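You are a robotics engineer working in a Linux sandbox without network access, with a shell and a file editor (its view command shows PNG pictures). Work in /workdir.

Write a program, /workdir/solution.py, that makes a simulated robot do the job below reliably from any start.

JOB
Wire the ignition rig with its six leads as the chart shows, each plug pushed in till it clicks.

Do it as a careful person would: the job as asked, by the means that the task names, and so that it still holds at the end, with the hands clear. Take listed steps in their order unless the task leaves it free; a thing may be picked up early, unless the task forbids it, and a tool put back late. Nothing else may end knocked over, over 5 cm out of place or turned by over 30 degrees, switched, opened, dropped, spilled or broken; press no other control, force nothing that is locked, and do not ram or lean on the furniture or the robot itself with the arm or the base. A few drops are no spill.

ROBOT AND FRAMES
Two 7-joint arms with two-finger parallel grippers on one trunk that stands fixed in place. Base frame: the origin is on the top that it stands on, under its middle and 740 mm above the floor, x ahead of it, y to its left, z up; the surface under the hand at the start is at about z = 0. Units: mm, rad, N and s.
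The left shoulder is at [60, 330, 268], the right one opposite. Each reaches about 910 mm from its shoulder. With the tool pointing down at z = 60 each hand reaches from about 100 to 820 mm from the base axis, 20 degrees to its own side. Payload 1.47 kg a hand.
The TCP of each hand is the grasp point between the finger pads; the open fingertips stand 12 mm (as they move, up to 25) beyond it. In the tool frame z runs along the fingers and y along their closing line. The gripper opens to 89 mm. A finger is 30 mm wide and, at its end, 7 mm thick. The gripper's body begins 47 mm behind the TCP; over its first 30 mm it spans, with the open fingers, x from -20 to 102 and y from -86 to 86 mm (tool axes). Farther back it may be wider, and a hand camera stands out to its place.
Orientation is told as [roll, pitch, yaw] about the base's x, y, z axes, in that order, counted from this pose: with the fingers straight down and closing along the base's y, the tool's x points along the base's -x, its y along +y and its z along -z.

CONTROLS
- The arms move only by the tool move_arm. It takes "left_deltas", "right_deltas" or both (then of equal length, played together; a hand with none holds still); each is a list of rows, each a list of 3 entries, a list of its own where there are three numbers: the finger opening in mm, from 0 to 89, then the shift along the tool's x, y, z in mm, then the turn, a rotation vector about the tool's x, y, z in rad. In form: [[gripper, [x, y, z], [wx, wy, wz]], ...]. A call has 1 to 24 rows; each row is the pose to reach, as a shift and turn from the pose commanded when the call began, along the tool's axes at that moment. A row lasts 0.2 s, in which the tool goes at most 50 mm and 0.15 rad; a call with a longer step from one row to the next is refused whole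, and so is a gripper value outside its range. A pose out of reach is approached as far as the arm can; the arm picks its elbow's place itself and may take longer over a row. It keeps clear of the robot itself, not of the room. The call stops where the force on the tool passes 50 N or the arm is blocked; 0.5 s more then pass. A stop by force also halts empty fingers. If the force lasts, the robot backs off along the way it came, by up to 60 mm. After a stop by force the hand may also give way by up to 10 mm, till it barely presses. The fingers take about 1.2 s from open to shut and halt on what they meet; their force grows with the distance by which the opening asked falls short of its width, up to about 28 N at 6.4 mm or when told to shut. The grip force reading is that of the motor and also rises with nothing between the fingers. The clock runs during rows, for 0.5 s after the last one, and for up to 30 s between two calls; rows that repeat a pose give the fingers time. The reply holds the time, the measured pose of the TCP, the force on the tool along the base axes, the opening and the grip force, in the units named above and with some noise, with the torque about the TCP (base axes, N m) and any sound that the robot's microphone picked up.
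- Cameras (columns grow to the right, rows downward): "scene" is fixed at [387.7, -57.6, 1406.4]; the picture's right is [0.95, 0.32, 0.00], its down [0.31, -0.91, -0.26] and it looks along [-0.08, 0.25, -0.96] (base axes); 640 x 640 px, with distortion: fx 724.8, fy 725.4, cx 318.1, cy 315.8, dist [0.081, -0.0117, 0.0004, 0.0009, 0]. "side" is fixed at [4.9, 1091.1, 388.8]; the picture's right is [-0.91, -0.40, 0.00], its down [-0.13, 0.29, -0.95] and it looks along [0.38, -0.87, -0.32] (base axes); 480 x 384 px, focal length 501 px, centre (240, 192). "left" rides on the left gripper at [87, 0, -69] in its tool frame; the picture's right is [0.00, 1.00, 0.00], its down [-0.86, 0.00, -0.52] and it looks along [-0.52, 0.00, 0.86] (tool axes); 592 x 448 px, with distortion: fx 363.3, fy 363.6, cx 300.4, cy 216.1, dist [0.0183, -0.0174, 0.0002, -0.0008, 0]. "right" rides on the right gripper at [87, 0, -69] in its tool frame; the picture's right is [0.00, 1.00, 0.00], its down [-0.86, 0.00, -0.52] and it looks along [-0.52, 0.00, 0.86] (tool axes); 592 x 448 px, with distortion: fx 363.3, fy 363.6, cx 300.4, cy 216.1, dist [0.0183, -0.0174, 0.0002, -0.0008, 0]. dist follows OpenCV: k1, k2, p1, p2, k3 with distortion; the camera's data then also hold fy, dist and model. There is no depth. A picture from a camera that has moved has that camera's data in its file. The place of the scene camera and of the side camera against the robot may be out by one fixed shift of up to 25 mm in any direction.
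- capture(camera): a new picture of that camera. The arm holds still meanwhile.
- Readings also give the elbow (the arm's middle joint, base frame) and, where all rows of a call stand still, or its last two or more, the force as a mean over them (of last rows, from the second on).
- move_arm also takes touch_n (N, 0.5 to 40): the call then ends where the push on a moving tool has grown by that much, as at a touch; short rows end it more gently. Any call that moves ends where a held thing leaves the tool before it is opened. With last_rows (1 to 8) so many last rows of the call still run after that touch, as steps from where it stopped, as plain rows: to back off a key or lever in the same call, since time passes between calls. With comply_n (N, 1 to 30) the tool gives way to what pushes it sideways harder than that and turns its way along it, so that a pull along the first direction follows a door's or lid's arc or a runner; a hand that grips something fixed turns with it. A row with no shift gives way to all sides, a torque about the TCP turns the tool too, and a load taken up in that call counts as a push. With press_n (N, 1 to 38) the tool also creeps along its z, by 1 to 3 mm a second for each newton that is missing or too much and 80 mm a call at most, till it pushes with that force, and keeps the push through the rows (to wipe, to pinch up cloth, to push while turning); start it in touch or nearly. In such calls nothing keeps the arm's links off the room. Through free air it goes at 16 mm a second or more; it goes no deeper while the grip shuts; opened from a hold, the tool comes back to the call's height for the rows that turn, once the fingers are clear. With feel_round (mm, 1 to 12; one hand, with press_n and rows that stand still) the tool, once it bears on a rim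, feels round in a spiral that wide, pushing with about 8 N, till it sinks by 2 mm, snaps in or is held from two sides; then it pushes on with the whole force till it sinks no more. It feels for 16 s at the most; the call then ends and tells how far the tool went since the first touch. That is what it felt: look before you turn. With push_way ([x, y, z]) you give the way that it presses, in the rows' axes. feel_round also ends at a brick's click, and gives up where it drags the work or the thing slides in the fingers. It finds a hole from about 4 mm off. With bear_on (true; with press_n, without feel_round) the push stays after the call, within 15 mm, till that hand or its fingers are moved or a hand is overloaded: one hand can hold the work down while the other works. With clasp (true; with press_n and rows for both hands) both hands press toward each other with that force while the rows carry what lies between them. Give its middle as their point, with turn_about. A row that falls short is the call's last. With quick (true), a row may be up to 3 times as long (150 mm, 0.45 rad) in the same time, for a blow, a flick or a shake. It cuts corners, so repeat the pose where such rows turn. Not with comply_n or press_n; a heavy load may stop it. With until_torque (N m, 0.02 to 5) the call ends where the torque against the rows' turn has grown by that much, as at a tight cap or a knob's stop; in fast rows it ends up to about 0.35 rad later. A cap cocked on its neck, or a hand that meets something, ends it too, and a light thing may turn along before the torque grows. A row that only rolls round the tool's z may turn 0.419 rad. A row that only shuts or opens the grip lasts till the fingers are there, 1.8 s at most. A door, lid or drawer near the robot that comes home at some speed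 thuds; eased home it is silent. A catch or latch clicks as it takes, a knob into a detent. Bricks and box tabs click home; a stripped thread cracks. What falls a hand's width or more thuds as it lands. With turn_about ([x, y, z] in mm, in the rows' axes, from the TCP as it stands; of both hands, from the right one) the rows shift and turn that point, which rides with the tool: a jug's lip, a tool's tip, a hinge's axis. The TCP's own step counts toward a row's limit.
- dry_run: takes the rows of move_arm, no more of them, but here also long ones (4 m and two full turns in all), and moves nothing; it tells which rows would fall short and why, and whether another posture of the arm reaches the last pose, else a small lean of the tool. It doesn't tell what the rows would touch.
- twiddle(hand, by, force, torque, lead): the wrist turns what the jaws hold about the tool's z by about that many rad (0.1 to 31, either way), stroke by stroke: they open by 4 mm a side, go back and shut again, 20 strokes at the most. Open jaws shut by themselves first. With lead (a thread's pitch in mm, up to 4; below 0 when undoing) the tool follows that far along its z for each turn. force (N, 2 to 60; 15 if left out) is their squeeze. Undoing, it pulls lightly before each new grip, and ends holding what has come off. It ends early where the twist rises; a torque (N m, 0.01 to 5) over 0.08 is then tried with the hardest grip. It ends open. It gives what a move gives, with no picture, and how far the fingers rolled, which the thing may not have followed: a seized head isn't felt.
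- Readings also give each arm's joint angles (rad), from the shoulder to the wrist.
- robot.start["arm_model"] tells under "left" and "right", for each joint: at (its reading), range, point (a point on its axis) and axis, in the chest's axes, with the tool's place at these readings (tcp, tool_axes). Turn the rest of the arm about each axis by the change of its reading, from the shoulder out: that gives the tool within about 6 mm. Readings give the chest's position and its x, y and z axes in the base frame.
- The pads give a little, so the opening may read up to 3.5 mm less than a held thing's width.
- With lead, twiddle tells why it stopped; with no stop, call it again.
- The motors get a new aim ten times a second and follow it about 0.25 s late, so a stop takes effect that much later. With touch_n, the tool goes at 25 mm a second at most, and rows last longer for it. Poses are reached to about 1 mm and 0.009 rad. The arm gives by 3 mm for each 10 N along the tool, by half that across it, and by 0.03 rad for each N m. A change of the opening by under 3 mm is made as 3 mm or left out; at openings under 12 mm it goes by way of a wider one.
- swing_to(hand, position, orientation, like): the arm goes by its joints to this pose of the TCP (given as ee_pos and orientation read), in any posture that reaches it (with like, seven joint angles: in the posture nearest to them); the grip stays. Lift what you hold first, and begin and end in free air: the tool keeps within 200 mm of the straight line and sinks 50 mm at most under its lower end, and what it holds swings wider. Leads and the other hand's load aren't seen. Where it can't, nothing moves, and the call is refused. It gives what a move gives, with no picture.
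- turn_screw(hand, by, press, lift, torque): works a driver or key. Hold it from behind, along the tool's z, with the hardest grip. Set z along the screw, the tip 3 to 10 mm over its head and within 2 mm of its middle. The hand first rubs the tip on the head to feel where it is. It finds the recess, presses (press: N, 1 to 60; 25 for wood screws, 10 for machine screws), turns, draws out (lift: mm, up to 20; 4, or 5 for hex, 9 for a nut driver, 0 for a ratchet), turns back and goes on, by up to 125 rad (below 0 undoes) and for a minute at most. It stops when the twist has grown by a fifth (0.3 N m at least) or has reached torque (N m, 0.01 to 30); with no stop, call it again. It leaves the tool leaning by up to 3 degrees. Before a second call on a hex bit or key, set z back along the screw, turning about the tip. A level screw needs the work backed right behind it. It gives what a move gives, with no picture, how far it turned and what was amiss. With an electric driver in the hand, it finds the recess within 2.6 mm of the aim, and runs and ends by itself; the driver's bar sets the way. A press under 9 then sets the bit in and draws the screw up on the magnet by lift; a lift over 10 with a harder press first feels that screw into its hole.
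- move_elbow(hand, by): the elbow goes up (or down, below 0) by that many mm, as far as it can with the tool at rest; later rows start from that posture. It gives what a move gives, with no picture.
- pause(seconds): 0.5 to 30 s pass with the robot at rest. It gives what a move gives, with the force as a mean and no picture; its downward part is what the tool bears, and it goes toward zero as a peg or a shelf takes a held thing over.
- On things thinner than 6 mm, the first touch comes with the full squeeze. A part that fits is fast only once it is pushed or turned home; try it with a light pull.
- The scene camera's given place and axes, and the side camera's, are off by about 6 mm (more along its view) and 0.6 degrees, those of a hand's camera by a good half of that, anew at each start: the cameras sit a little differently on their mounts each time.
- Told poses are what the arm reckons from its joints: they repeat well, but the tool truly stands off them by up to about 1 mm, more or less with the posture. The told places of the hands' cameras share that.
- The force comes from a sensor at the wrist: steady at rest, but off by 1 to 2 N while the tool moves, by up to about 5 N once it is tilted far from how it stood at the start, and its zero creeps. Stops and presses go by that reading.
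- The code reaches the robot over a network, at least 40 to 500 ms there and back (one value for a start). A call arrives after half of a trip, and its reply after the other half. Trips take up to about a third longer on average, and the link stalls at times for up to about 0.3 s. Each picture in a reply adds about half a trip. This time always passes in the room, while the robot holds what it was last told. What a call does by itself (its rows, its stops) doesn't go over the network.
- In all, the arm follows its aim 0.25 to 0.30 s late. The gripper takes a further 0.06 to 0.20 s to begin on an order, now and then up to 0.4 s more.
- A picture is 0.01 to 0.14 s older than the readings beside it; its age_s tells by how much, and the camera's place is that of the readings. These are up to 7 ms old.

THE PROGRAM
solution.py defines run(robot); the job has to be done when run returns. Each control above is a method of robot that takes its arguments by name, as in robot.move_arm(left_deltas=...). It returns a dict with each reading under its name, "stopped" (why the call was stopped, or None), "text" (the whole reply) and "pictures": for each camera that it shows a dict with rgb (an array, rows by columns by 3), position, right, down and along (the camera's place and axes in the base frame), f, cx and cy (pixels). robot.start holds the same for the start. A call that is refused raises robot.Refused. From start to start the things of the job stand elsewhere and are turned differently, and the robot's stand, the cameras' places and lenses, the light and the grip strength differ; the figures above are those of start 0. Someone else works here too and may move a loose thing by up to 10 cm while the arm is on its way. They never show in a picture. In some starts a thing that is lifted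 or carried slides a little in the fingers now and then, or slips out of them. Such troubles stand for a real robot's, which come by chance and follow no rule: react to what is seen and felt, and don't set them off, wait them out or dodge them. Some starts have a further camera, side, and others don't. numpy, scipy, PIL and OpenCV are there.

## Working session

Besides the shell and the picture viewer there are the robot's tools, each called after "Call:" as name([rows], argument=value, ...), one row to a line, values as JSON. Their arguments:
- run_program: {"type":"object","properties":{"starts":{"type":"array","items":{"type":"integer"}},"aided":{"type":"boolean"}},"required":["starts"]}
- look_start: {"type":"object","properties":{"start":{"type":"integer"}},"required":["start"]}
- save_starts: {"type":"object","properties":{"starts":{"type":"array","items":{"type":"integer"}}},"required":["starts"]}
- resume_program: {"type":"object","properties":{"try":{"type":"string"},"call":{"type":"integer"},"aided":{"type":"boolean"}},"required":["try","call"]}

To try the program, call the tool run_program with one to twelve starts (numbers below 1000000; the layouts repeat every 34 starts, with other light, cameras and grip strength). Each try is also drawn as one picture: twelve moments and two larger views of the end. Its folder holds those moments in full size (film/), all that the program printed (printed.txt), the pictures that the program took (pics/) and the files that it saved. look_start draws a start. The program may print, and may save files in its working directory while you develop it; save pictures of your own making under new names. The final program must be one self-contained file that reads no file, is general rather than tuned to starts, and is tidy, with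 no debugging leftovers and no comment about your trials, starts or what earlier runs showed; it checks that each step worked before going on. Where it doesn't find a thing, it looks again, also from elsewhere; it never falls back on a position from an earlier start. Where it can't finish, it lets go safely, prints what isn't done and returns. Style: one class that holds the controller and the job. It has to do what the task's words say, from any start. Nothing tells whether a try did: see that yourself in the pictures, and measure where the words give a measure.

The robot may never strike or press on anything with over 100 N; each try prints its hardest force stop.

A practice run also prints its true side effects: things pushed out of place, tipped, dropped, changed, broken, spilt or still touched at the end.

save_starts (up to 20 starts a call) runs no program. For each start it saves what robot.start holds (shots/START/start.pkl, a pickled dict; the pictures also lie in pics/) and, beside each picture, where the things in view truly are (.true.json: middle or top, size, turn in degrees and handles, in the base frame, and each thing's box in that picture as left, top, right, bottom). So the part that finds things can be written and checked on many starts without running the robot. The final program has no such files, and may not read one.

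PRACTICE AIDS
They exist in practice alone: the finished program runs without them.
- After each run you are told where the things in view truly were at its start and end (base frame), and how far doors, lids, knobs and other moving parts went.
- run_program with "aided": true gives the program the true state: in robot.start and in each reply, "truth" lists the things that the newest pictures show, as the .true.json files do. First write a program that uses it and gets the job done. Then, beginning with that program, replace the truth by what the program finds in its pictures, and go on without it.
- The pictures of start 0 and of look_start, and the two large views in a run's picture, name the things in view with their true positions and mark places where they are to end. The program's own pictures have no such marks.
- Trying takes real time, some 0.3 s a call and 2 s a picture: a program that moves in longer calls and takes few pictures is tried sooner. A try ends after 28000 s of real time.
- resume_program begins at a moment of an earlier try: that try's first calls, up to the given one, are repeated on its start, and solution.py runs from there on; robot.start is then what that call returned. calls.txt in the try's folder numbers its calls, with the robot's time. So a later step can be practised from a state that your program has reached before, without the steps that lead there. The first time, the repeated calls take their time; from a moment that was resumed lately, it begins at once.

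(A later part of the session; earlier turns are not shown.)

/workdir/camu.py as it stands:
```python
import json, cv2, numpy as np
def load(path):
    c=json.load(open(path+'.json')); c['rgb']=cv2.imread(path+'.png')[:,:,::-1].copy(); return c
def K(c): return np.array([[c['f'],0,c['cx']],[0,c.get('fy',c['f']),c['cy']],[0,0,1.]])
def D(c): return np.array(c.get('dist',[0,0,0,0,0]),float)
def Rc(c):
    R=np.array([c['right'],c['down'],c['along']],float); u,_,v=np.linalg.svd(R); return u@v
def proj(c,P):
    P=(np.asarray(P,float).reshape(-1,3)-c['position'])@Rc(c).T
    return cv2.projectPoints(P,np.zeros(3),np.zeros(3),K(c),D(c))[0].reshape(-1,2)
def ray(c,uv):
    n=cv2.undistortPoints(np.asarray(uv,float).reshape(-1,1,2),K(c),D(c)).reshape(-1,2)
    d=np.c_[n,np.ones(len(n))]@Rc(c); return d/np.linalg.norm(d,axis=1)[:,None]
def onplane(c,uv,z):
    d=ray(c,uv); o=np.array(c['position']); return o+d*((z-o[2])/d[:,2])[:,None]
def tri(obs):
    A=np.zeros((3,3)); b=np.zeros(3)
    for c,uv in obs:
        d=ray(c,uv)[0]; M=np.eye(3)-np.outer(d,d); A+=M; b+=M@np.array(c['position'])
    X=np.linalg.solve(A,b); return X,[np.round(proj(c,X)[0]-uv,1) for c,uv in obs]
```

```bash
cd /workdir; cat src/p7_plan.py src/p8_hand.py src/p9_job.py dev.py mont.py
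```

```text
    # ------------------------------------------------------------ planning

    def solids(self, without=None):
        """The rig and the plugs as points, with a radius for each."""
        def slab(x0, x1, y0, y1, z, step=6):
            xs, ys = (np.linspace(a, b, int((b - a) / step) + 2) for a, b in ((x0, x1), (y0, y1)))
            return np.array(list(itertools.product(xs, ys, [z])))

        parts = [slab(-BOARD[0], BOARD[0], -BOARD[1], BOARD[1], 11, 14), slab(-89, -39, -86, 86, MOUTH_Z)]
        for y in (-150, 150):
            parts += [slab(-100, -66, y - 32, y + 32, 52), slab(-66, -24, y - 32, y + 32, MOUTH_Z)]
        for post in CHART_POSTS:
            x, y = SOCKETS[post]
            cylinder = slab(CYLINDER_X - 35, CYLINDER_X + 35, y - 35, y + 35, CYLINDER_Z + 1)
            parts += [slab(x - 13, x + 13, y - 13, y + 13, MOUTH_Z),
                      cylinder[np.hypot(cylinder[:, 0] - CYLINDER_X, cylinder[:, 1] - y) < 35]]
        points = [self.from_rig(np.concatenate(parts))]
        radii = [np.zeros(len(points[0]))]
        for plug in self.loose + list(self.seated.values()):
            if plug is not without:
                points.append(plug.front + np.array([8, -3, -9, -15, -21, -26, -34, -42])[:, None] * plug.axis)
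                radii.append([2, 7, 7, 7, 7, 7, 4, 2])
        return np.concatenate(points), np.concatenate(radii)

    def hand_gaps(self, positions, tools, opening, points):
        """The distance of each of the hand's boxes from each point, for an array of poses."""
        local = np.float32((points - positions[..., None, :]) @ tools)
        x, y, z = local[..., 0], abs(local[..., 1]), local[..., 2]
        return np.stack([np.sqrt(np.maximum(np.maximum(x0 - x, x - x1), 0) ** 2
                                 + np.maximum(y - half - widens * opening / 2, 0) ** 2
                                 + np.maximum(np.maximum(z0 - z, z - z1), 0) ** 2)
                         for x0, x1, half, z0, z1, widens, _ in HAND_BOXES.tolist()], -1)

    def tightness(self, positions, tools, opening, solids, cords):
        """What it costs to have the hand at some poses, one after another; inf where it would hit something."""
        points, radii = solids
        near = np.linalg.norm(points - positions.reshape(-1, 3).mean(0), axis=1) < 260
        gaps = (self.hand_gaps(positions, tools, opening, points[near]) - radii[near, None]).min(-2, initial=99)
        rise = tools[..., 2, :, None]
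        x0, x1, half, z0, z1, widens, wanted = HAND_BOXES.T
        floor = (positions[..., 2:] + np.minimum(x0 * rise[..., 0, :], x1 * rise[..., 0, :])
                 - (half + widens * opening / 2) * abs(rise[..., 1, :]) + np.minimum(z0 * rise[..., 2, :], z1 * rise[..., 2, :]))
        ease = (np.minimum(gaps, floor) / wanted).min(-2)
        cost = np.where(ease.min(-1) < 1, np.inf, 0.6 * (np.clip((4 - ease) / 3, 0, 1) ** 2).sum(-1))
        if len(cords):
            brushed = np.clip(1 - self.hand_gaps(positions, tools, opening, cords) / 10, 0, 1).max(-3)
            cost += 0.12 * brushed.max(-1).sum(-1) + 0.3 * brushed[..., :2].max(-1).sum(-1)
        return cost

    def cord_points(self, plug, own):
        """The points of the known cords; of this plug's own, if wanted, those away from the plug."""
        points = [np.zeros((0, 3))]
        for cord in self.cords:
            if not self.holds(cord.ends, plug):
                points.append(cord.points)
            elif own:
                points.append(cord.points[8:] if cord.ends[0] is plug else cord.points[:-8])
        return np.concatenate(points)

    def hold_on(self, plug, slant, roll):
        """A way to hold a plug. The fingers lie at the angle slant to it, with the hand's camera
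        on top if that is positive; roll turns the hand round the plug from straight above.

        Its frame has the plug's axis and the side that the hand leans to as its first columns;
        tool and tcp are the hand's axes and place in that frame."""
        side, top = self.across(plug.axis)
        top = np.cos(roll) * top + np.sin(roll) * side
        sine, cosine, sign = np.sin(abs(slant)), np.cos(slant), np.sign(slant)
        x, z = sign * np.array([sine, cosine, 0]), np.array([cosine, -sine, 0])
        tool = np.column_stack([x, np.cross(z, x), z])
        back = max(20.5, 2 * FINGER_HALF * sine + 2.5)
        depth = np.clip((plug.front - back * plug.axis)[2] - 0.9, 5.6, 7.5)
        return Item(slant=slant, roll=roll, front=plug.front, tool=tool,
                    frame=np.column_stack([plug.axis, top, np.cross(plug.axis, top)]),
                    tcp=np.array([-back, -depth, 0]) - tool @ [-sign * FINGER_HALF, 0, FINGER_END])

    @staticmethod
    def hand_at(hold, front, frame):
        """The hand's pose when the plug that it holds has this one."""
        return front + frame @ hold.tcp, frame @ hold.tool

    def approach(self, hold, distances):
        """The hand's poses at these distances before it takes the plug."""
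        position, tool = self.hand_at(hold, hold.front, hold.frame)
        way = self.unit(1.5 * UP - tool[:, 2])
        return position + np.multiply.outer(distances, way), np.broadcast_to(tool, np.shape(distances) + (3, 3))

    def tipped(self, frame, twists, shares):
        """A plug's frame on its way to pointing down, while it turns by twists about the vertical."""
        tipping = self.unit(np.cross(frame[:, 0], -UP)) * np.arccos(np.clip(-frame[2, 0], -1, 1))
        turning = self.turn(np.multiply.outer(np.multiply.outer(twists, shares), UP))
        return turning @ self.turn(np.multiply.outer(shares, tipping)) @ frame

    def carry(self, hold, socket, twists, count):
        """The hand's poses from over the plug's place to over the socket."""
        shares = np.linspace(0, 1, count + 1)
        start = np.r_[hold.front[:2], max(CARRY_Z, hold.front[2] + 30)]
        fronts = start + shares[:, None] * (np.r_[self.mouth(socket)[:2], CARRY_Z] - start)
        return self.hand_at(hold, fronts, self.tipped(hold.frame, twists, shares))

    def visit(self, hold, socket, twists):
        """The hand's poses down to the socket and, having let go, away from it."""
        position, tool = self.hand_at(hold, self.mouth(socket), self.tipped(hold.frame, twists, np.ones(1)))
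        rises, backs = np.array([[50, 25, 0, 0, 0, 40, 90], [0, 0, 0, 15, 30, 30, 30]])[..., None]
        return position + rises * UP - backs * tool[..., 2], np.repeat(tool, len(rises), -3)

    def holds_on(self, plug, slants):
        """The holds on a plug that leave the hand room, each with its cost."""
        solids, cords, holds = self.solids(plug), self.cord_points(plug, True), []
        rolls = [0.0] if self.middle(plug)[2] < 10 else np.radians(np.arange(-180, 180, 22.5))
        for (slant, dislike), roll in itertools.product(slants.items(), rolls):
            hold = self.hold_on(plug, np.radians(slant), roll)
            positions, tools = self.approach(hold, np.array([0, 12, 30, 60]))
            if tools[0, 2, 2] < -0.4:
                hold.cost = dislike + abs(tools[0, 2, 1]) + self.tightness(positions, tools, TAKE_OPEN, solids, cords)
                holds.append(hold)
        return sorted((hold for hold in holds if np.isfinite(hold.cost)), key=lambda hold: hold.cost)[:10]

    def twist_costs(self, hold, plug, socket):
        """The turns about the vertical that bring the hand to the socket with room to spare, and their costs."""
        twists = np.radians(np.arange(-180, 180, 10))
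        cost = self.tightness(*(part[:, :5] for part in self.visit(hold, socket, twists)), LEAVE_OPEN,
                              self.solids(plug), self.cord_points(plug, False))
        twists, cost = np.r_[twists, twists - np.copysign(2 * np.pi, twists)], np.r_[cost, cost]
        cost += 0.12 * twists ** 2
        good = np.isfinite(cost) & (abs(twists) < 4.8)
        return twists[good], cost[good]

    def strain(self, hand, q, hold, socket, twists):
        """What it costs the arm to do the whole move from these postures before the plug; inf if it can't."""
        down = [np.broadcast_to(part, (len(q),) + part.shape) for part in self.approach(hold, np.array([60, 30, 0, 40]))]
        path = [np.concatenate(parts, 1) for parts in zip(down, self.carry(hold, socket, twists, 16), self.visit(hold, socket, twists))]
        _, room, gap = self.rehearse(hand, q, *path, TAKE_OPEN, other=self.parked[HANDS[hand == "left"]])
        return np.where((room > 0.05) & (gap > 3), 4 * np.maximum(0.3 - room, 0) + np.maximum(25 - gap, 0) / 20, np.inf)

    def plans(self, plug, socket, ceiling=np.inf):
        """Ways to take a plug and push it into a socket, the best first."""
        plans = []
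        for hold in self.holds_on(plug, SLANTS):
            if hold.cost > ceiling:
                break
            twists, costs = self.twist_costs(hold, plug, socket)
            for hand in HANDS:
                cost = hold.cost + costs + 0.4 * (hand != self.active)
                starts = self.postures(hand, *self.approach(hold, np.array([100])))[0]
                starts = starts[self.clearance(hand, starts, TAKE_OPEN, other=self.parked[HANDS[hand == "left"]]) > 15]
                pairs = np.array(list(itertools.product(range(len(starts)), np.flatnonzero(cost < ceiling))), int).reshape(-1, 2)
                if not len(pairs):
                    continue
                q, twist = starts[pairs[:, 0]], twists[pairs[:, 1]]
                cost = cost[pairs[:, 1]] + self.strain(hand, q, hold, socket, twist) + 0.2 * abs(q[:, 2])
                plans += [Item(hand=hand, plug=plug, socket=socket, hold=hold, q=q[i], twist=twist[i], cost=cost[i])
                          for i in np.argsort(cost)[:4] if np.isfinite(cost[i])]
                ceiling = min([ceiling] + [plan.cost + 0.3 for plan in plans])
        return sorted(plans, key=lambda plan: plan.cost)

    # ------------------------------------------------- taking and plugging in

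    def plug_in_hand(self, hand, hold):
        """The front and the frame of the held plug, as the hand stands now."""
        position, tool = self.pose(hand)
        frame = tool @ hold.tool.T
        return position - frame @ hold.tcp, frame

    def close_on(self, plan):
        """Goes down to a plug, looking at it again on the way, and shuts the fingers on it."""
        hand, plug, hold = plan.hand, plan.plug, plan.hold
        self.grip(hand, TAKE_OPEN)
        views = [self.capture(hand)]
        for distance in (45, 14):
            if self.move(hand, self.approach(hold, distance), step=15, touch_n=8):
                return None
            views.append(self.capture(hand))
            seen = self.settled(views, self.fit_plug(views, plug.colour, plug.front, plug.axis, trust=(3, 0.15)))
            self.note("   seen", distance, (seen.front - plug.front) @ hold.frame, np.degrees(seen.axis @ hold.frame[:, 1:]), "support %.2f" % seen.support, seen.views)  #DBG
            if seen.support < 0.5 or np.linalg.norm(seen.front - plan.plug.front) > 8:
                return None
            plug, hold = seen, self.hold_on(seen, hold.slant, hold.roll)
        self.move(hand, self.approach(hold, 14))
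        self.move(hand, self.approach(hold, 0), step=2.5, touch_n=5)
        self.note("   at plug", self.pose(hand)[0] - self.approach(hold, 0)[0], self.state[hand + "_wrist_force"])  #DBG
        position, tool = self.pose(hand)
        if np.linalg.norm(position - self.approach(hold, 0)[0]) > 3:
            return None
        hold.tcp = (position - hold.front) @ hold.frame * [1, 1, 0]
        width = self.grip(hand, 0.0)
        self.note("   width", width)  #DBG
        return hold if abs(width - 2 * PLUG_RADIUS) < 2.5 else None

    def see_hold(self, hand, hold, colour):
        """The hold as the hand's camera shows it now, or None if it doesn't show the plug."""
        view = self.capture(hand)
        position, tool = self.pose(hand)
        front, frame = self.plug_in_hand(hand, hold)
        seen = self.fit_plug([view], colour, front, frame[:, 0], frame[:, 2], trust=(3, 0.2))
        self.note("   in hand", (seen.front - front) @ frame, np.degrees(seen.axis @ frame[:, 1:]), "support %.2f" % seen.support, self.state[hand + "_gripper_width"])  #DBG
        return hold if seen.support > 0.5 else None

    # ------------------------------------------------------------- the job

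    def find_rig(self):
        views = [self.make_view(name, picture) for name, picture in self.robot.start["pictures"].items()]
        score, self.rig = max((self.search_rig(view) for view in views), key=lambda found: found[0])
        self.parked = {hand: self.parking(hand) for hand in HANDS}
        return self.calibrate(HANDS)

    def wires(self):
        """The chart's wires as (colour, socket, socket), or None if it can't be read."""
        for y, rise in ((0, 1.0), (70, 0.7), (-70, 0.7), (0, 1.6)):
            views = self.look(self.from_rig([240, y, 135]), self.from_rig([-1, 0, rise]) - self.rig[:3], 420)
            for i in range(len(views)):
                score, chart = self.find_chart(views[i:] + views[:i])
                posts = self.read_chart(views, chart) if score > 0.6 else None
                self.note("chart", score, chart, posts)  #DBG
                if posts:
                    self.chart = chart
                    return [("orange", post, number) for number, post in sorted(posts.items())] + [
                        ("red", "battery", "3V"), ("blue", "switch", "SW")]
        return None

import glob,pickle,json,time,sys,re,numpy as np,cv2
from camu import load
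from mont import mont
def source(): return ''.join(open(f).read() for f in sorted(glob.glob('/workdir/src/p*.py')))
exec(compile(source(),'src_all','exec'))
class Fake:
    class Refused(Exception): pass
    def __init__(s,n): s.start=pickle.load(open(f'/workdir/shots/{n}/start.pkl','rb'))
def offline(n): return Wiring(Fake(n))
def pics(w,run,cam='*'):
    out={}
    for f in sorted(glob.glob(f'/workdir/runs/{run}/pics/*_{cam}.png')):
        k=f.split('/')[-1][:-4]; out[k]=w.make_view(k.split('_')[1],load(f[:-4]))
    return out
np.set_printoptions(precision=2,suppress=True,linewidth=200)
import sys, cv2, numpy as np
def mont(ims, cols, out=None):
    h=max(i.shape[0] for i in ims); w=max(i.shape[1] for i in ims)
    rows=(len(ims)+cols-1)//cols
    M=np.zeros((rows*h,cols*w,3),np.uint8)
    for k,i in enumerate(ims):
        if i.ndim==2: i=cv2.cvtColor(i,cv2.COLOR_GRAY2BGR)
        M[k//cols*h:k//cols*h+i.shape[0],k%cols*w:k%cols*w+i.shape[1]]=i
    if out: cv2.imwrite(out,M)
    return M
```

View /workdir/start0/pics/000_scene.png

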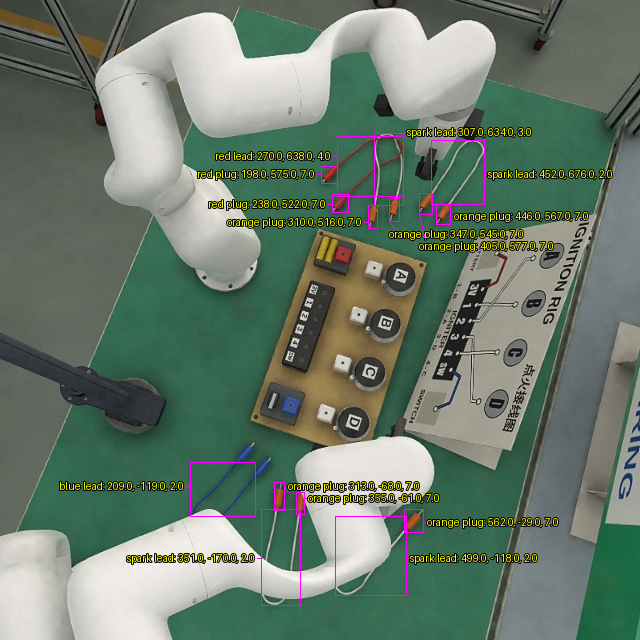

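```bash
cd /workdir; ls runs runs/007_start5 runs/007_start5/film; cat runs/007_start5/printed.txt | cut -c1-220
```

```text
runs:
003_start0
004_start0
005_start0
006_start10
006_start16
006_start31
006_start5
007_start16
007_start31
007_start5

runs/007_start5:
calls.txt
film
film.png
pics
printed.txt
solution.py
stock_009.pkl
stock_012.pkl
stock_023.pkl
stock_034.pkl

runs/007_start5/film:
00_0s.png
01_19s.png
02_45s.png
03_61s.png
04_78s.png
05_96s.png
06_121s.png
07_142s.png
08_171s.png
09_205s.png
10_241s.png
11_272s.png
   0.0 look left [ 0.  0. 40.] cost 2.0
   3.1    swing right [ 0.42 -0.16  0.11  1.75 -0.02  1.63 -2.13] off [ 0.05  0.01 -0.05 -0.01 -0.01  0.    0.  ] 
   5.1    swing right [ 0.34 -0.39  0.05  1.89 -0.03  1.74 -1.92] off [ 0.01  0.   -0.01 -0.   -0.    0.    0.  ] 
   7.4    swing right [ 0.   -0.95  0.    2.15  0.    1.95 -1.5 ] off [ 0.04  0.   -0.01 -0.   -0.01 -0.    0.03] 
   9.5    swing left [ 0.34 -0.42 -0.5   2.48  0.52  1.18 -1.92] off [-0.    0.01  0.   -0.    0.    0.01 -0.  ] 
  12.8 rig [408.33 154.74  -0.68  -0.79] 69 {'left': array([ 0.13,  0.46,  0.61,  0.01, -0.  ,  0.  ]), 'right': array([0., 0., 0., 0., 0., 0.])}
  12.8 True
  12.8 look left [240.   0. 135.] cost 1.2
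  19.3    swing left [ 0.01 -0.48  0.68  2.02 -0.1   1.15  2.44] off [-0.02 -0.01  0.01  0.    0.02 -0.   -0.02] 
  22.3 chart 0.8113952548878082 [179.2  -15.11   0.05   0.56] {'3': 'D', '2': 'A', '4': 'C', '1': 'B'}
  22.3 [('orange', 'B', '1'), ('orange', 'A', '2'), ('orange', 'D', '3'), ('orange', 'C', '4'), ('red', 'battery', '3V'), ('blue', 'switch', 'SW')]
  22.3 look left [  0. 330.   0.] cost 1.5
  26.8    swing left [-0.27 -0.34  0.64  2.53 -1.06  0.71  1.99] off [ 0.01  0.   -0.01 -0.   -0.   -0.    0.  ] 
  30.3    plug orange [  4.5 246.1   7.2] az -69 pitch -0 support 0.93
  30.3    plug orange [140.5 236.8   7.2] az -103 pitch -0 support 0.92
  30.3    plug orange [ 43.6 261.3   7.2] az -69 pitch -0 support 0.95
  30.3    plug orange [ 99.8 246.6   7.2] az -103 pitch -0 support 0.94
  30.3    plug red [-194.9  167.5    7.2] az -93 pitch 0 support 0.86
  30.3    cord [array([  4., 246.,   7.]), array([ 44., 261.,   7.])] score 0.90 top 6
  30.3    cord [array([141., 237.,   7.]), array([100., 247.,   7.])] score 0.89 top 6
  30.3 look left [  -0. -330.    0.] cost 1.1
  36.6    swing left [ 0.77 -0.3  -0.05  2.41  0.7   1.18 -1.96] off [ 0.  0. -0. -0.  0. -0. -0.] 
  40.0    plug orange [  45.7 -295.5    7.2] az 105 pitch 0 support 0.94
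  40.0    plug orange [ 128.7 -269.9    7.2] az 82 pitch -0 support 0.93
  40.0    plug orange [  87.3 -263.2    7.2] az 81 pitch -0 support 0.94
  40.0    plug orange [   1.5 -306.8    7.2] az 111 pitch 0 support 0.93
  40.0    cord [array([  46., -296.,    7.]), array([   1., -307.,    7.])] score 0.90 top 10
  40.0    cord [array([  87., -263.,    7.]), array([ 129., -270.,    7.])] score 0.84 top 8
  40.0    cord [array([  4., 246.,   7.]), array([ 44., 261.,   7.])] score 0.90 top 6
  40.0    cord [array([141., 237.,   7.]), array([100., 247.,   7.])] score 0.89 top 6
  40.0 plan left 35.0 -10.0 0.5030837067883491
  44.6    swing left [ 0.31  0.34  0.18  1.53  0.5   1.57 -1.75] off [-0. -0. -0.  0.  0.  0. -0.] 
  46.3    swing left [-0.4   1.03  0.04  0.95  0.61  1.88 -2.4 ] off [ 0.01 -0.01 -0.02  0.01  0.02  0.   -0.01] 
  46.3 True
  51.0    seen 45 [-0.41  0.    2.17] [-0.   -0.13] support 0.93 2
  53.2    seen 14 [ 0.09 -0.    0.12] [0.   0.04] support 0.93 3
  56.2    at plug [-0.49 -0.17 -0.04] [-0.1, 0.1, 0.1]
  57.5    width 13.3
  58.9    in hand [-0.49  1.73  0.85] [ 0.32 -0.68] support 0.78 13.0
  58.9    truth [-0.61  0.34  0.16] 90 89.88957272887146
  67.6    in hand [-0.09  0.25  0.63] [-1.66 -0.38] support 0.72 13.0
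  67.6    truth [ 0.27 -1.26  0.77] 1 0.14228119061149744
  69.7    in hand [-0.06  0.5   0.68] [ 0.08 -0.56] support 0.61 13.0
  69.7    truth [-0.37 -0.63  1.  ] 1 0.24058331500987593
  73.0    stop: ["stopped in row 7 (left hand): the force on the tool changed by as much as was asked; the commanded pose now lies on the row's line, as far along as the tool got"]
  73.0 try (1, 0) depth 0.5 [0.5 0.2 0.6] True 
  77.3    stop: ["stopped in row 8 (left hand): the force on the tool changed by as much as was asked; the commanded pose now lies on the row's line, as far along as the tool got"]
  77.3 try (-1, 0) depth 3.8 [1.3 0.  1.1] True 
  81.0    stop: ["stopped in row 6 (left hand): the force on the tool changed by as much as was asked; the commanded pose now lies on the row's line, as far along as the tool got"]
  81.0 try (0, 1) depth 0.5 [0.4 0.1 0. ] True 
  84.7    stop: ["stopped in row 7 (left hand): the force on the tool changed by as much as was asked; the commanded pose now lies on the row's line, as far along as the tool got"]
  84.7 try (0, -1) depth 1.5 [0.5 0.  0.4] True 
  88.3    stop: ["stopped in row 6 (left hand): the force on the tool changed by as much as was asked; the commanded pose now lies on the row's line, as far along as the tool got"]
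  88.3 try (2, 0) depth 0.5 [-0.1 -0.2  0.4] True 
  92.3    stop: ["stopped in row 8 (left hand): the force on the tool changed by as much as was asked; the commanded pose now lies on the row's line, as far along as the tool got"]
  92.3 try (-2, 0) depth 1.7 [ 0.2 -0.5  0.5] True 
  96.0    stop: ["stopped in row 6 (left hand): the force on the tool changed by as much as was asked; the commanded pose now lies on the row's line, as far along as the tool got"]
  96.0 try (0, 2) depth 0.5 [0.2 0.1 0.8] True 
  99.7    stop: ["stopped in row 6 (left hand): the force on the tool changed by as much as was asked; the commanded pose now lies on the row's line, as far along as the tool got"]
  99.7 try (0, -2) depth 0.9 [0.2 0.6 0.7] True 
 103.3    stop: ["stopped in row 6 (left hand): the force on the tool changed by as much as was asked; the commanded pose now lies on the row's line, as far along as the tool got"]
 103.3 try (3, 0) depth 0.5 [-0.2  0.1  0.9] True 
 107.3    stop: ["stopped in row 8 (left hand): the force on the tool changed by as much as was asked; the commanded pose now lies on the row's line, as far along as the tool got"]
 107.3 try (-3, 0) depth 1.7 [-0.9 -0.8 -0.1] True 
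 111.0    stop: ["stopped in row 7 (left hand): the force on the tool changed by as much as was asked; the commanded pose now lies on the row's line, as far along as the tool got"]
 111.0 try (0, 3) depth 0.5 [0.3 0.  0.2] True 
 114.7    stop: ["stopped in row 7 (left hand): the force on the tool changed by as much as was asked; the commanded pose now lies on the row's line, as far along as the tool got"]
 114.7 try (0, -3) depth 0.6 [-0.1 -0.3  1.2] True 
 115.6    in hand [-0.5   0.64  0.75] [0.87 0.02] support 0.57 13.0
 117.6 push 14.0 front [-14.55  -0.11  -0.18] [-0.1   0.14  0.03] 
 118.5 push 13.0 front [-13.35   0.08  -0.07] [-0.3   0.08 -0.06] 
 119.3 push 12.0 front [-12.56  -0.58  -0.24] [-2.1  -1.11  0.51] 
 120.2 push 11.0 front [-12.46  -0.63  -0.15] [-2.6  -1.59 -1.82] 
 121.1 push 10.0 front [-12.5   -0.61  -0.17] [-4.5  -1.51 -1.52] 
 122.0 push 9.0 front [-11.1   -1.08  -0.29] [-4.1  -2.09 -1.48] 
 122.8 push 8.0 front [-10.34  -1.12  -0.49] [-4.4  -2.98 -1.37] 
 123.7 push 7.0 front [-9.08 -1.18 -0.35] [-5.4  -2.78 -1.26] 
 124.6 push 6.0 front [-8.78 -1.3  -0.52] [-6.5  -2.5  -0.84] 
 125.4 push 5.0 front [-6.74 -1.01 -0.27] [-2.8  -3.14 -1.62] 
 126.3 push 4.0 front [-6.34 -1.01 -0.27] [-4.1  -2.86 -0.84] 
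 127.2 push 3.0 front [-5.48 -1.02 -0.54] [-5.8  -2.66 -0.01] 
 128.1 push 2.0 front [-5.28 -1.02 -0.54] [-6.9  -2.41  0.54] 
 128.9 push 1.0 front [-4.9  -0.77 -0.41] [-8.2  -2.35  0.99] 
 129.8 push 0.0 front [-4.45 -0.81 -0.51] [-10.3   -1.96   1.93] 
 130.7 push -1.0 front [-4.65 -0.73 -0.56] [-11.1   -1.87   1.87] 
 131.5 push -2.0 front [-4.19 -0.71 -0.62] [-12.8   -1.62   2.78] 
 132.4 push -3.0 front [-3.69 -0.74 -0.82] [-14.2   -1.53   3.45] 
 133.3 push -4.0 front [-3.49 -0.85 -1.01] [-15.3   -0.09   3.44] 
 134.2 push -5.0 front [ 0.42 -1.05 -1.08] [-10.4   -1.49   1.37] snap
 135.0 push -6.0 front [ 0.4  -1.08 -1.02] [-12.1   -1.98   2.43] 
 135.9 push -7.0 front [ 0.35 -1.06 -1.06] [-14.4   -1.62   3.14] 
 136.8 push -8.0 front [ 0.45 -0.98 -1.13] [-16.6   -1.19   4.31] 
 136.8    in hand [-0.39  7.21  1.22] [8.13 0.36] support 0.49 13.3
 136.8    truth [-0.72 -1.26  0.73] 1 0.7199616526557676
 138.9 pull 1.0 front [ 0.37 -0.77 -0.8 ] [ 3.3  -3.91 -4.36] 
 139.8 pull 2.0 front [ 0.31 -0.26 -0.4 ] [ 5.5  -3.92 -5.08] 
 140.7 pull 3.0 front [ 0.15 -0.02 -0.24] [ 6.7  -4.2  -5.85] 
 141.6 pull 4.0 front [ 0.19  0.1  -0.11] [ 7.3  -4.23 -6.07] 
 142.4 pull 5.0 front [ 0.03  0.16 -0.08] [ 8.7  -3.86 -5.36] 
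 143.3 pull 6.0 front [-0.97 -0.23  0.07] [ 8.7  -3.7  -5.47] 
 144.2 pull 7.0 front [-2.27  0.13  0.03] [ 8.4  -3.67 -5.61] 
 145.1 pull 8.0 front [-3.09  0.05 -0.04] [ 8.6  -3.72 -5.33] 
 145.9 pull 9.0 front [-6.85  0.2   0.15] [ 2.7  -1.52 -3.32] 
 146.8 pull 10.0 front [-7.95  0.2   0.15] [ 2.5  -1.79 -3.01] 
 147.7 pull 11.0 front [-10.79   0.22   0.14] [-0.6  -0.37 -1.44] pop
 152.2    stop: ['heard: snap', "stopped in row 19 (left hand): the force on the tool changed by as much as was asked; the commanded pose now lies on the row's line, as far along as the tool got"]
 152.2 again [-0.06 -0.32 -0.21] [ 3.8 -0.2 -6.4] snap
 157.8 look left [-30. 230.  30.] cost 0.5
 167.3    plug orange [ 50.4 248.6   7.2] az 10 pitch 0 support 0.94
 167.3    plug orange [ 98.9 245.3   7.2] az -103 pitch -0 support 0.92
 167.3    plug red [-195.6  166.3    7.2] az -93 pitch -0 support 0.93
 167.3    plug red [-153.6  164.6    7.2] az -93 pitch -0 support 0.94
 167.3    cord [array([-196.,  166.,    7.]), array([-154.,  165.,    7.])] score 0.91 top 9
 167.3    cord [array([ 19., 150.,  41.]), array([ 50., 249.,   7.])] score 0.86 top 102
 167.3    cord [array([ 99., 245.,   7.]), array([141., 237.,   7.])] score 0.64 top 19
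 167.3    cord [array([  46., -296.,    7.]), array([   1., -307.,    7.])] score 0.90 top 10
 167.3    cord [array([  87., -263.,    7.]), array([ 129., -270.,    7.])] score 0.84 top 8
 167.3 plan left 35.0 10.0 0.6216940572027958
 171.4    swing left [-0.51 -0.05  0.11  1.55  0.3   1.75 -1.74] off [ 0.08 -0.   -0.08 -0.   -0.   -0.    0.  ] 
 173.3    swing left [-0.84  0.74  0.49  1.53  0.02  1.84 -2.72] off [-0.01  0.    0.01 -0.   -0.   -0.   -0.  ] 
 173.3 True
 178.3    seen 45 [-0.26  0.    0.8 ] [-0.   -0.36] support 0.89 2
 180.4    seen 14 [-0.09  0.   -0.07] [0.   0.01] support 0.89 3
 183.4    at plug [-0.01 -0.08 -0.24] [-0.1, 0.3, -0.1]
 184.7    width 13.3
 186.2    in hand [-0.17  1.26  1.43] [2.67 0.33] support 0.66 13.3
 186.2    truth [-0.84 -0.24  0.44] 90 90.1186606745055
 194.8    in hand [-0.5   0.13  1.03] [-1.48  0.36] support 0.68 13.3
 194.8    truth [ 0.33 -0.67  0.28] 0 0.262533926025269
 197.1    in hand [-0.82  0.42  0.77] [0.63 0.22] support 0.56 13.3
 197.1    truth [-0.49 -0.83 -0.26] 0 0.29418861097887183
 200.2    stop: ["stopped in row 6 (left hand): the force on the tool changed by as much as was asked; the commanded pose now lies on the row's line, as far along as the tool got"]
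 200.2 try (1, 0) depth 1.3 [-0.1  0.   0.5] True 
 203.8    stop: ["stopped in row 6 (left hand): the force on the tool changed by as much as was asked; the commanded pose now lies on the row's line, as far along as the tool got"]
 203.8 try (-1, 0) depth 0.8 [ 0.3 -0.9  0.5] True 
 207.7    stop: ["stopped in row 7 (left hand): the force on the tool changed by as much as was asked; the commanded pose now lies on the row's line, as far along as the tool got"]
 207.7 try (0, 1) depth 1.1 [ 1.5 -1.7  1.3] True 
 211.5    stop: ["stopped in row 7 (left hand): the force on the tool changed by as much as was asked; the commanded pose now lies on the row's line, as far along as the tool got"]
 211.5 try (0, -1) depth 1.8 [0.9 0.1 0.6] True 
 215.3    stop: ["stopped in row 6 (left hand): the force on the tool changed by as much as was asked; the commanded pose now lies on the row's line, as far along as the tool got"]
 215.3 try (2, 0) depth 0.6 [0.4 0.2 0.5] True 
 219.0    stop: ["stopped in row 7 (left hand): the force on the tool changed by as much as was asked; the commanded pose now lies on the row's line, as far along as the tool got"]
 219.0 try (-2, 0) depth 1.3 [ 0.2 -0.2  0.7] True 
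 222.8    stop: ["stopped in row 7 (left hand): the force on the tool changed by as much as was asked; the commanded pose now lies on the row's line, as far along as the tool got"]
 222.8 try (0, 2) depth 0.9 [ 0.6 -0.5  0.7] True 
 226.4    stop: ["stopped in row 6 (left hand): the force on the tool changed by as much as was asked; the commanded pose now lies on the row's line, as far along as the tool got"]
 226.4 try (0, -2) depth 0.5 [-0.6 -0.4  0.2] True 
 230.0    stop: ["stopped in row 6 (left hand): the force on the tool changed by as much as was asked; the commanded pose now lies on the row's line, as far along as the tool got"]
 230.0 try (3, 0) depth 0.7 [0.2 0.1 0.6] True 
 233.6    stop: ["stopped in row 6 (left hand): the force on the tool changed by as much as was asked; the commanded pose now lies on the row's line, as far along as the tool got"]
 233.6 try (-3, 0) depth 1.0 [ 0.2 -0.1  0.5] True 
 237.4    stop: ["stopped in row 7 (left hand): the force on the tool changed by as much as was asked; the commanded pose now lies on the row's line, as far along as the tool got"]
 237.4 try (0, 3) depth 1.4 [ 1.  -0.3  0.2] True 
 241.0    stop: ["stopped in row 6 (left hand): the force on the tool changed by as much as was asked; the commanded pose now lies on the row's line, as far along as the tool got"]
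 241.0 try (0, -3) depth 0.9 [ 0.  -0.3  0.1] True 
 241.8    in hand [-0.83  0.02  1.13] [-0.57  0.33] support 0.51 13.0
 243.8 push 9.0 front [-9.54  0.78 -1.03] [0.2  0.14 0.02] 
 244.7 push 8.0 front [-8.46  1.04 -0.92] [-0.2   0.12  0.16] 
 245.6 push 7.0 front [-7.6   0.75 -0.78] [-1.5  -0.15  0.62] 
 246.4 push 6.0 front [-7.2   0.75 -0.78] [-2.7   0.05  0.72] 
 247.3 push 5.0 front [-6.24  0.69 -0.8 ] [-4.   -0.02  1.28] 
 248.2 push 4.0 front [-5.74  0.69 -0.8 ] [-5.2   0.42  1.69] 
 249.1 push 3.0 front [-5.76  0.65 -0.8 ] [-6.5   0.75  1.95] 
 249.9 push 2.0 front [-4.66  0.73 -0.79] [-7.1   1.01  2.13] 
 250.8 push 1.0 front [-4.16  0.73 -0.74] [-8.5   1.32  2.52] 
 251.7 push 0.0 front [-3.8   0.75 -0.8 ] [-11.1    2.13   3.41] 
 252.5 push -1.0 front [-3.6   0.75 -0.8 ] [-12.1    1.87   3.73] 
 253.4 push -2.0 front [-3.05  0.68 -0.8 ] [-14.     2.5    4.39] 
 254.3 push -3.0 front [-2.85  0.68 -0.8 ] [-15.2    2.49   5.03] 
 255.2 push -4.0 front [ 0.94  0.45 -0.86] [-10.6    1.57   3.34] snap
 256.0 push -5.0 front [ 0.94  0.45 -0.86] [-10.     1.51   3.26] 
 256.9 push -6.0 front [ 1.    0.19 -0.91] [-15.7    2.33   5.15] 
 257.8 push -7.0 front [ 1.11 -0.14 -0.94] [-18.5    1.61   6.34] 
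 258.6 push -8.0 front [ 1.11 -0.14 -0.94] [-18.1    1.66   5.92] 
 258.6    in hand [-0.96  3.33  0.89] [-3.77  0.42] support 0.47 13.3
 258.6    truth [-0.88 -1.12  0.36] 2 0.5233832981124895
 264.6 look left [-30. 230.  30.] cost 0.5
 266.9    swing left [-0.44 -0.34 -0.02  2.39  0.75  0.99 -1.64] off [ 0.02  0.   -0.02 -0.   -0.    0.    0.  ] 
 272.2    plug orange [ 50.6 248.7   7.2] az 11 pitch 0 support 0.92
 272.2    plug orange [ 98.7 245.1   7.2] az -103 pitch 0 support 0.91
 272.2    plug red [-140.9  163.9    7. ] az 218 pitch 34 support 0.76
 272.2    cord [array([ 19., 150.,  41.]), array([ 51., 249.,   7.])] score 0.82 top 97
 272.2    cord [array([-48., 158.,  41.]), array([-141.,  164.,    7.])] score 0.76 top 102
 272.2    cord [array([ 99., 245.,   7.]), array([141., 237.,   7.])] score 0.65 top 5
 272.2    cord [array([  46., -296.,    7.]), array([   1., -307.,    7.])] score 0.90 top 10
 272.2    cord [array([  87., -263.,    7.]), array([ 129., -270.,    7.])] score 0.84 top 8
```

```bash
cd /workdir; cat runs/007_start16/printed.txt | grep -v "stop:\|try (" | cut -c1-200 | sed -n 18,140p; python - <<'E'
import json
print(json.load(open('/workdir/shots/5/pics/000_scene.true.json')))
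E
```

```text
  24.8    plug red [-67.7 291.8   7.5] az -87 pitch 0 support 0.89
  24.8    cord [array([-33., 305.,   7.]), array([-68., 292.,   7.])] score 0.90 top 6
  24.8    cord [array([ 56., 251.,   7.]), array([ 14., 244.,   7.])] score 0.90 top 8
  24.8    cord [array([ 96., 262.,   7.]), array([137., 270.,   7.])] score 0.90 top 5
  24.8 look right [  -0. -330.    0.] cost 1.6
  30.5    swing right [-0.19 -0.05 -0.53  2.28  1.07  1.09 -2.16] off [ 0.03 -0.   -0.03  0.   -0.   -0.01  0.01] 
  35.2    plug orange [  -8.3 -275.     7.5] az 117 pitch 0 support 0.93
  35.2    plug orange [ 173.2 -309.3    7.5] az 53 pitch -0 support 0.93
  35.2    plug orange [  29.6 -257.     7.5] az 117 pitch 0 support 0.93
  35.2    plug orange [ 140.1 -283.8    7.5] az 53 pitch 0 support 0.93
  35.2    plug blue [-122.8 -277.     7.5] az 98 pitch 0 support 0.87
  35.2    plug blue [-164.5 -283.     7.5] az 98 pitch 0 support 0.87
  35.2    cord [array([-123., -277.,    7.]), array([-164., -283.,    7.])] score 0.87 top 6
  35.2    cord [array([  -8., -275.,    7.]), array([  30., -257.,    7.])] score 0.84 top 10
  35.2    cord [array([ 173., -309.,    7.]), array([ 140., -284.,    7.])] score 0.84 top 10
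  35.2    cord [array([-33., 305.,   7.]), array([-68., 292.,   7.])] score 0.90 top 6
  35.2    cord [array([ 56., 251.,   7.]), array([ 14., 244.,   7.])] score 0.90 top 8
  35.2    cord [array([ 96., 262.,   7.]), array([137., 270.,   7.])] score 0.90 top 5
  35.2 plan right -55.0 -10.0 1.5168664692869058
  41.0    swing right [ 1.38  0.19  0.05  2.08 -0.59  1.19 -0.8 ] off [-0.05 -0.    0.05  0.   -0.01  0.    0.01] 
  41.9    swing right [ 1.38  0.25  0.07  2.07 -0.62  1.18 -0.8 ] off [-0.04  0.    0.04 -0.   -0.01  0.01  0.01] 
  41.9 True
  47.5    seen 45 [ 1.56  0.   -0.15] [-0.    0.26] support 0.87 2
  49.6    seen 14 [ 0.19  0.01 -0.07] [-0.    0.08] support 0.87 3
  52.4    at plug [-0.13 -0.28  0.05] [-0.3, 0.1, 0.8]
  53.9    width 13.2
  55.6    in hand [ 1.26  0.17 -0.4 ] [ 1.   -0.16] support 0.82 13.2
  55.6    truth [-1.89  0.06 -0.26] 90 90.12236660144329
  64.0    in hand [ 2.75 -0.16 -0.03] [ 1.65 -0.02] support 0.68 13.2
  64.0    truth [-1.2   0.33 -0.22] 1 0.2459782835187567
  65.9    in hand [ 2.83 -0.52  0.14] [1.68 0.02] support 0.72 13.2
  65.9    truth [-1.5  -0.18  0.1 ] 1 0.2459782835187567
 112.0    in hand [ 2.72 -0.37 -0.4 ] [ 1.86 -0.05] support 0.70 12.8
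 113.8 push 14.0 front [-13.78  -0.18   0.46] [-0.1  -0.07  0.07] 
 114.6 push 13.0 front [-12.48  -0.09   0.25] [0.3  0.21 0.08] 
 115.5 push 12.0 front [-11.68  -0.24   0.39] [-0.3   0.35  0.09] 
 116.3 push 11.0 front [-10.98   0.5   -0.15] [-0.9   0.33 -0.69] 
 117.1 push 10.0 front [-10.68   0.5   -0.39] [-2.8   1.51 -1.61] 
 117.9 push 9.0 front [-9.98  0.35 -0.11] [-3.1   1.57 -1.39] 
 118.8 push 8.0 front [-9.18  0.5  -0.39] [-4.    1.4  -0.84] 
 119.6 push 7.0 front [-8.83  0.52 -0.45] [-4.9   1.31 -0.63] 
 120.4 push 6.0 front [-8.53  0.39 -0.6 ] [-5.4   1.23 -0.42] 
 121.2 push 5.0 front [-6.08  0.3  -0.47] [-3.    1.56 -1.11] 
 122.1 push 4.0 front [-5.48  0.28 -0.19] [-3.9   1.6  -0.75] 
 122.9 push 3.0 front [-5.21  0.33 -0.25] [-5.1   1.5  -0.26] 
 123.7 push 2.0 front [-4.65  0.21 -0.42] [-7.1   1.31  0.58] 
 124.6 push 1.0 front [-4.45  0.21 -0.42] [-8.    1.23  0.78] 
 125.4 push 0.0 front [-3.9   0.51 -0.4 ] [-10.2    1.41   1.29] 
 126.3 push -1.0 front [-3.3   0.25 -0.41] [-13.     1.37   2.  ] 
 127.1 push -2.0 front [-3.    0.25 -0.41] [-14.2    1.27   2.49] 
 127.9 push -3.0 front [ 0.22  0.31 -0.32] [-8.2   2.25  0.28] snap
 128.8 push -4.0 front [ 0.6   0.29 -0.39] [-8.    1.46  0.44] 
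 129.6 push -5.0 front [ 1.15  0.23 -0.39] [-9.6   1.86  0.89] 
 130.4 push -6.0 front [ 1.23  0.35 -0.33] [-13.4    2.74   1.58] 
 131.2 push -7.0 front [ 1.23  0.35 -0.33] [-13.6    2.67   1.51] 
 132.1 push -8.0 front [ 1.28  0.36 -0.4 ] [-16.1    2.7    2.15] 
 132.1    in hand [ 2.67 -0.03 -0.15] [2.45 0.31] support 0.58 12.8
 132.1    truth [-1.86 -0.31  0.06] 0 0.697208198028857
 134.0 pull 1.0 front [ 1.14  0.15 -0.42] [ 4.2   1.68 -3.23] 
 134.8 pull 2.0 front [ 1.13  0.2  -0.35] [ 7.    1.79 -3.86] 
 135.7 pull 3.0 front [ 0.25  0.08 -0.39] [ 7.9   1.67 -4.15] 
 136.5 pull 4.0 front [-0.45  0.15 -0.31] [ 7.7   1.82 -4.28] 
 137.3 pull 5.0 front [-1.85  0.22 -0.24] [ 8.1   1.82 -4.28] 
 138.1 pull 6.0 front [-2.45  0.13 -0.03] [ 8.2   1.54 -4.3 ] 
 139.0 pull 7.0 front [-5.76  0.07 -0.19] [ 2.3   2.02 -2.85] 
 139.8 pull 8.0 front [-6.86 -0.   -0.18] [ 2.8   1.51 -2.67] 
 140.6 pull 9.0 front [-7.56  0.14 -0.12] [ 3.    1.52 -2.81] 
 141.4 pull 10.0 front [-10.03  -0.18   0.04] [-0.4   1.89 -1.94] pop
 142.3 pull 11.0 front [-11.13  -0.04   0.23] [-0.4   1.96 -1.86] 
 146.7 again [ 1.08  0.12 -0.5 ] [-0.9 -4.1 16.2] snap
 151.6 look right [-30. 230.  30.] cost 0.2
 159.0    plug orange [ 96.7 261.8   7.5] az -78 pitch 0 support 0.93
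 159.0    plug orange [137.7 270.4   7.5] az -79 pitch 0 support 0.94
 159.0    plug orange [  1.1 223.7   7.5] az 40 pitch 22 support 0.93
 159.0    plug red [-67.1 291.9   7.5] az -87 pitch 0 support 0.87
 159.0    plug red [-32.4 304.7   7.5] az -87 pitch 0 support 0.86
 159.0    cord [array([ 97., 262.,   7.]), array([138., 270.,   7.])] score 0.90 top 8
 159.0    cord [array([ 19., 150.,  41.]), array([  1., 224.,   8.])] score 0.82 top 141
 159.0    cord [array([-123., -277.,    7.]), array([-164., -283.,    7.])] score 0.87 top 6
 159.0    cord [array([  -8., -275.,    7.]), array([  30., -257.,    7.])] score 0.84 top 10
 159.0    cord [array([ 173., -309.,    7.]), array([ 140., -284.,    7.])] score 0.84 top 10
 159.0 plan right -55.0 10.0 4.629140842660508
 163.4    swing right [ 1.3  -0.3  -0.39  2.19  0.17  1.35 -1.87] off [-0.04  0.    0.03 -0.    0.01 -0.   -0.01] 
 163.4    swing refused: it found no way there; nothing moved
 163.4 False
 174.8    seen 45 [1.12 0.   0.03] [-0.    0.04] support 0.85 2
 176.8    seen 14 [-0.01  0.    0.18] [0.   0.04] support 0.87 3
 179.6    at plug [ 5.81 -4.32 16.05] [-0.3, 0.1, 1.1]
{'time_s': 0.0, 'things': [{'name': 'spark lead', 'centre': [653.0, 426.0, 2.0], 'corners': [[665.0, 494.0, 2.0], [600.0, 358.0, 7.0], [639.0, 341.0, 7.0], [695.0, 480.0, 2.0]], 'top_z': 7.0, 'box': [181, 381, 224, 460]}, {'name': 'orange plug', 'centre': [591.0, 337.0, 7.0], 'size': [13.0, 13.0, 51.0], 'yaw': -135.0, 'tilt': 90, 'foot_top_z': [0.0, 13.0], 'box': [221, 364, 232, 388]}, {'name': 'orange plug', 'centre': [629.0, 320.0, 7.0], 'size': [13.0, 13.0, 51.0], 'yaw': -115.0, 'tilt': 90, 'foot_top_z': [0.0, 13.0], 'box': [202, 357, 213, 382]}, {'name': 'spark lead', 'centre': [766.0, 304.0, 2.0], 'corners': [[684.0, 277.0, 7.0], [706.0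, 242.0, 7.0], [831.0, 324.0, 2.0], [814.0, 352.0, 2.0]], 'top_z': 7.0, 'box': [108, 336, 178, 396]}, {'name': 'orange plug', 'centre': [664.0, 265.0, 7.0], 'size': [13.0, 13.0, 51.0], 'yaw': -170.0, 'tilt': 90, 'foot_top_z': [0.0, 13.0], 'box': [178, 337, 199, 353]}, {'name': 'orange plug', 'centre': [686.0, 229.0, 7.0], 'size': [13.0, 13.0, 51.0], 'yaw': -149.0, 'tilt': 90, 'foot_top_z': [0.0, 13.0], 'box': [166, 321, 187, 337]}, {'name': 'spark lead', 'centre': [159.0, -180.0, 4.0], 'corners': [[179.0, -94.0, 7.0], [115.0, -234.0, 2.0], [144.0, -248.0, 4.0], [214.0, -115.0, 7.0]], 'top_z': 7.0, 'box': [382, 80, 423, 153]}, {'name': 'orange plug', 'centre': [188.0, -72.0, 7.0], 'size': [13.0, 13.0, 51.0], 'yaw': -26.0, 'tilt': 90, 'foot_top_z': [0.0, 13.0], 'box': [393, 152, 402, 176]}, {'name': 'orange plug', 'centre': [226.0, -95.0, 7.0], 'size': [13.0, 13.0, 51.0], 'yaw': -118.0, 'tilt': 89, 'foot_top_z': [0.0, 14.0], 'box': [373, 144, 384, 167]}, {'name': 'spark lead', 'centre': [201.0, -179.0, 2.0], 'corners': [[136.0, -209.0, 2.0], [157.0, -233.0, 2.0], [280.0, -147.0, 7.0], [256.0, -112.0, 7.0]], 'top_z': 7.0, 'box': [351, 89, 414, 149]}, {'name': 'orange plug', 'centre': [275.0, -98.0, 7.0], 'size': [13.0, 13.0, 51.0], 'yaw': -160.0, 'tilt': 90, 'foot_top_z': [0.0, 13.0], 'box': [346, 148, 365, 165]}, {'name': 'orange plug', 'centre': [299.0, -132.0, 7.0], 'size': [13.0, 13.0, 51.0], 'yaw': -151.0, 'tilt': 90, 'foot_top_z': [0.0, 13.0], 'box': [333, 134, 352, 151]}, {'name': 'red lead', 'centre': [492.0, 476.0, 2.0], 'corners': [[416.0, 435.0, 7.0], [444.0, 404.0, 7.0], [553.0, 509.0, 2.0], [533.0, 533.0, 2.0]], 'top_z': 7.0, 'box': [253, 401, 317, 470]}, {'name': 'red plug', 'centre': [400.0, 421.0, 7.0], 'size': [13.0, 13.0, 46.0], 'yaw': 177.0, 'tilt': 90, 'foot_top_z':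 [0.0, 13.0], 'box': [315, 398, 331, 416]}, {'name': 'red plug', 'centre': [429.0, 390.0, 7.0], 'size': [13.0, 13.0, 46.0], 'yaw': -141.0, 'tilt': 90, 'foot_top_z': [0.0, 13.0], 'box': [300, 384, 316, 402]}, {'name': 'blue lead', 'centre': [112.0, 62.0, 2.0], 'corners': [[140.0, 144.0, 7.0], [64.0, 13.0, 2.0], [90.0, -5.0, 2.0], [175.0, 121.0, 7.0]], 'top_z': 7.0, 'box': [414, 189, 461, 260]}]}
```

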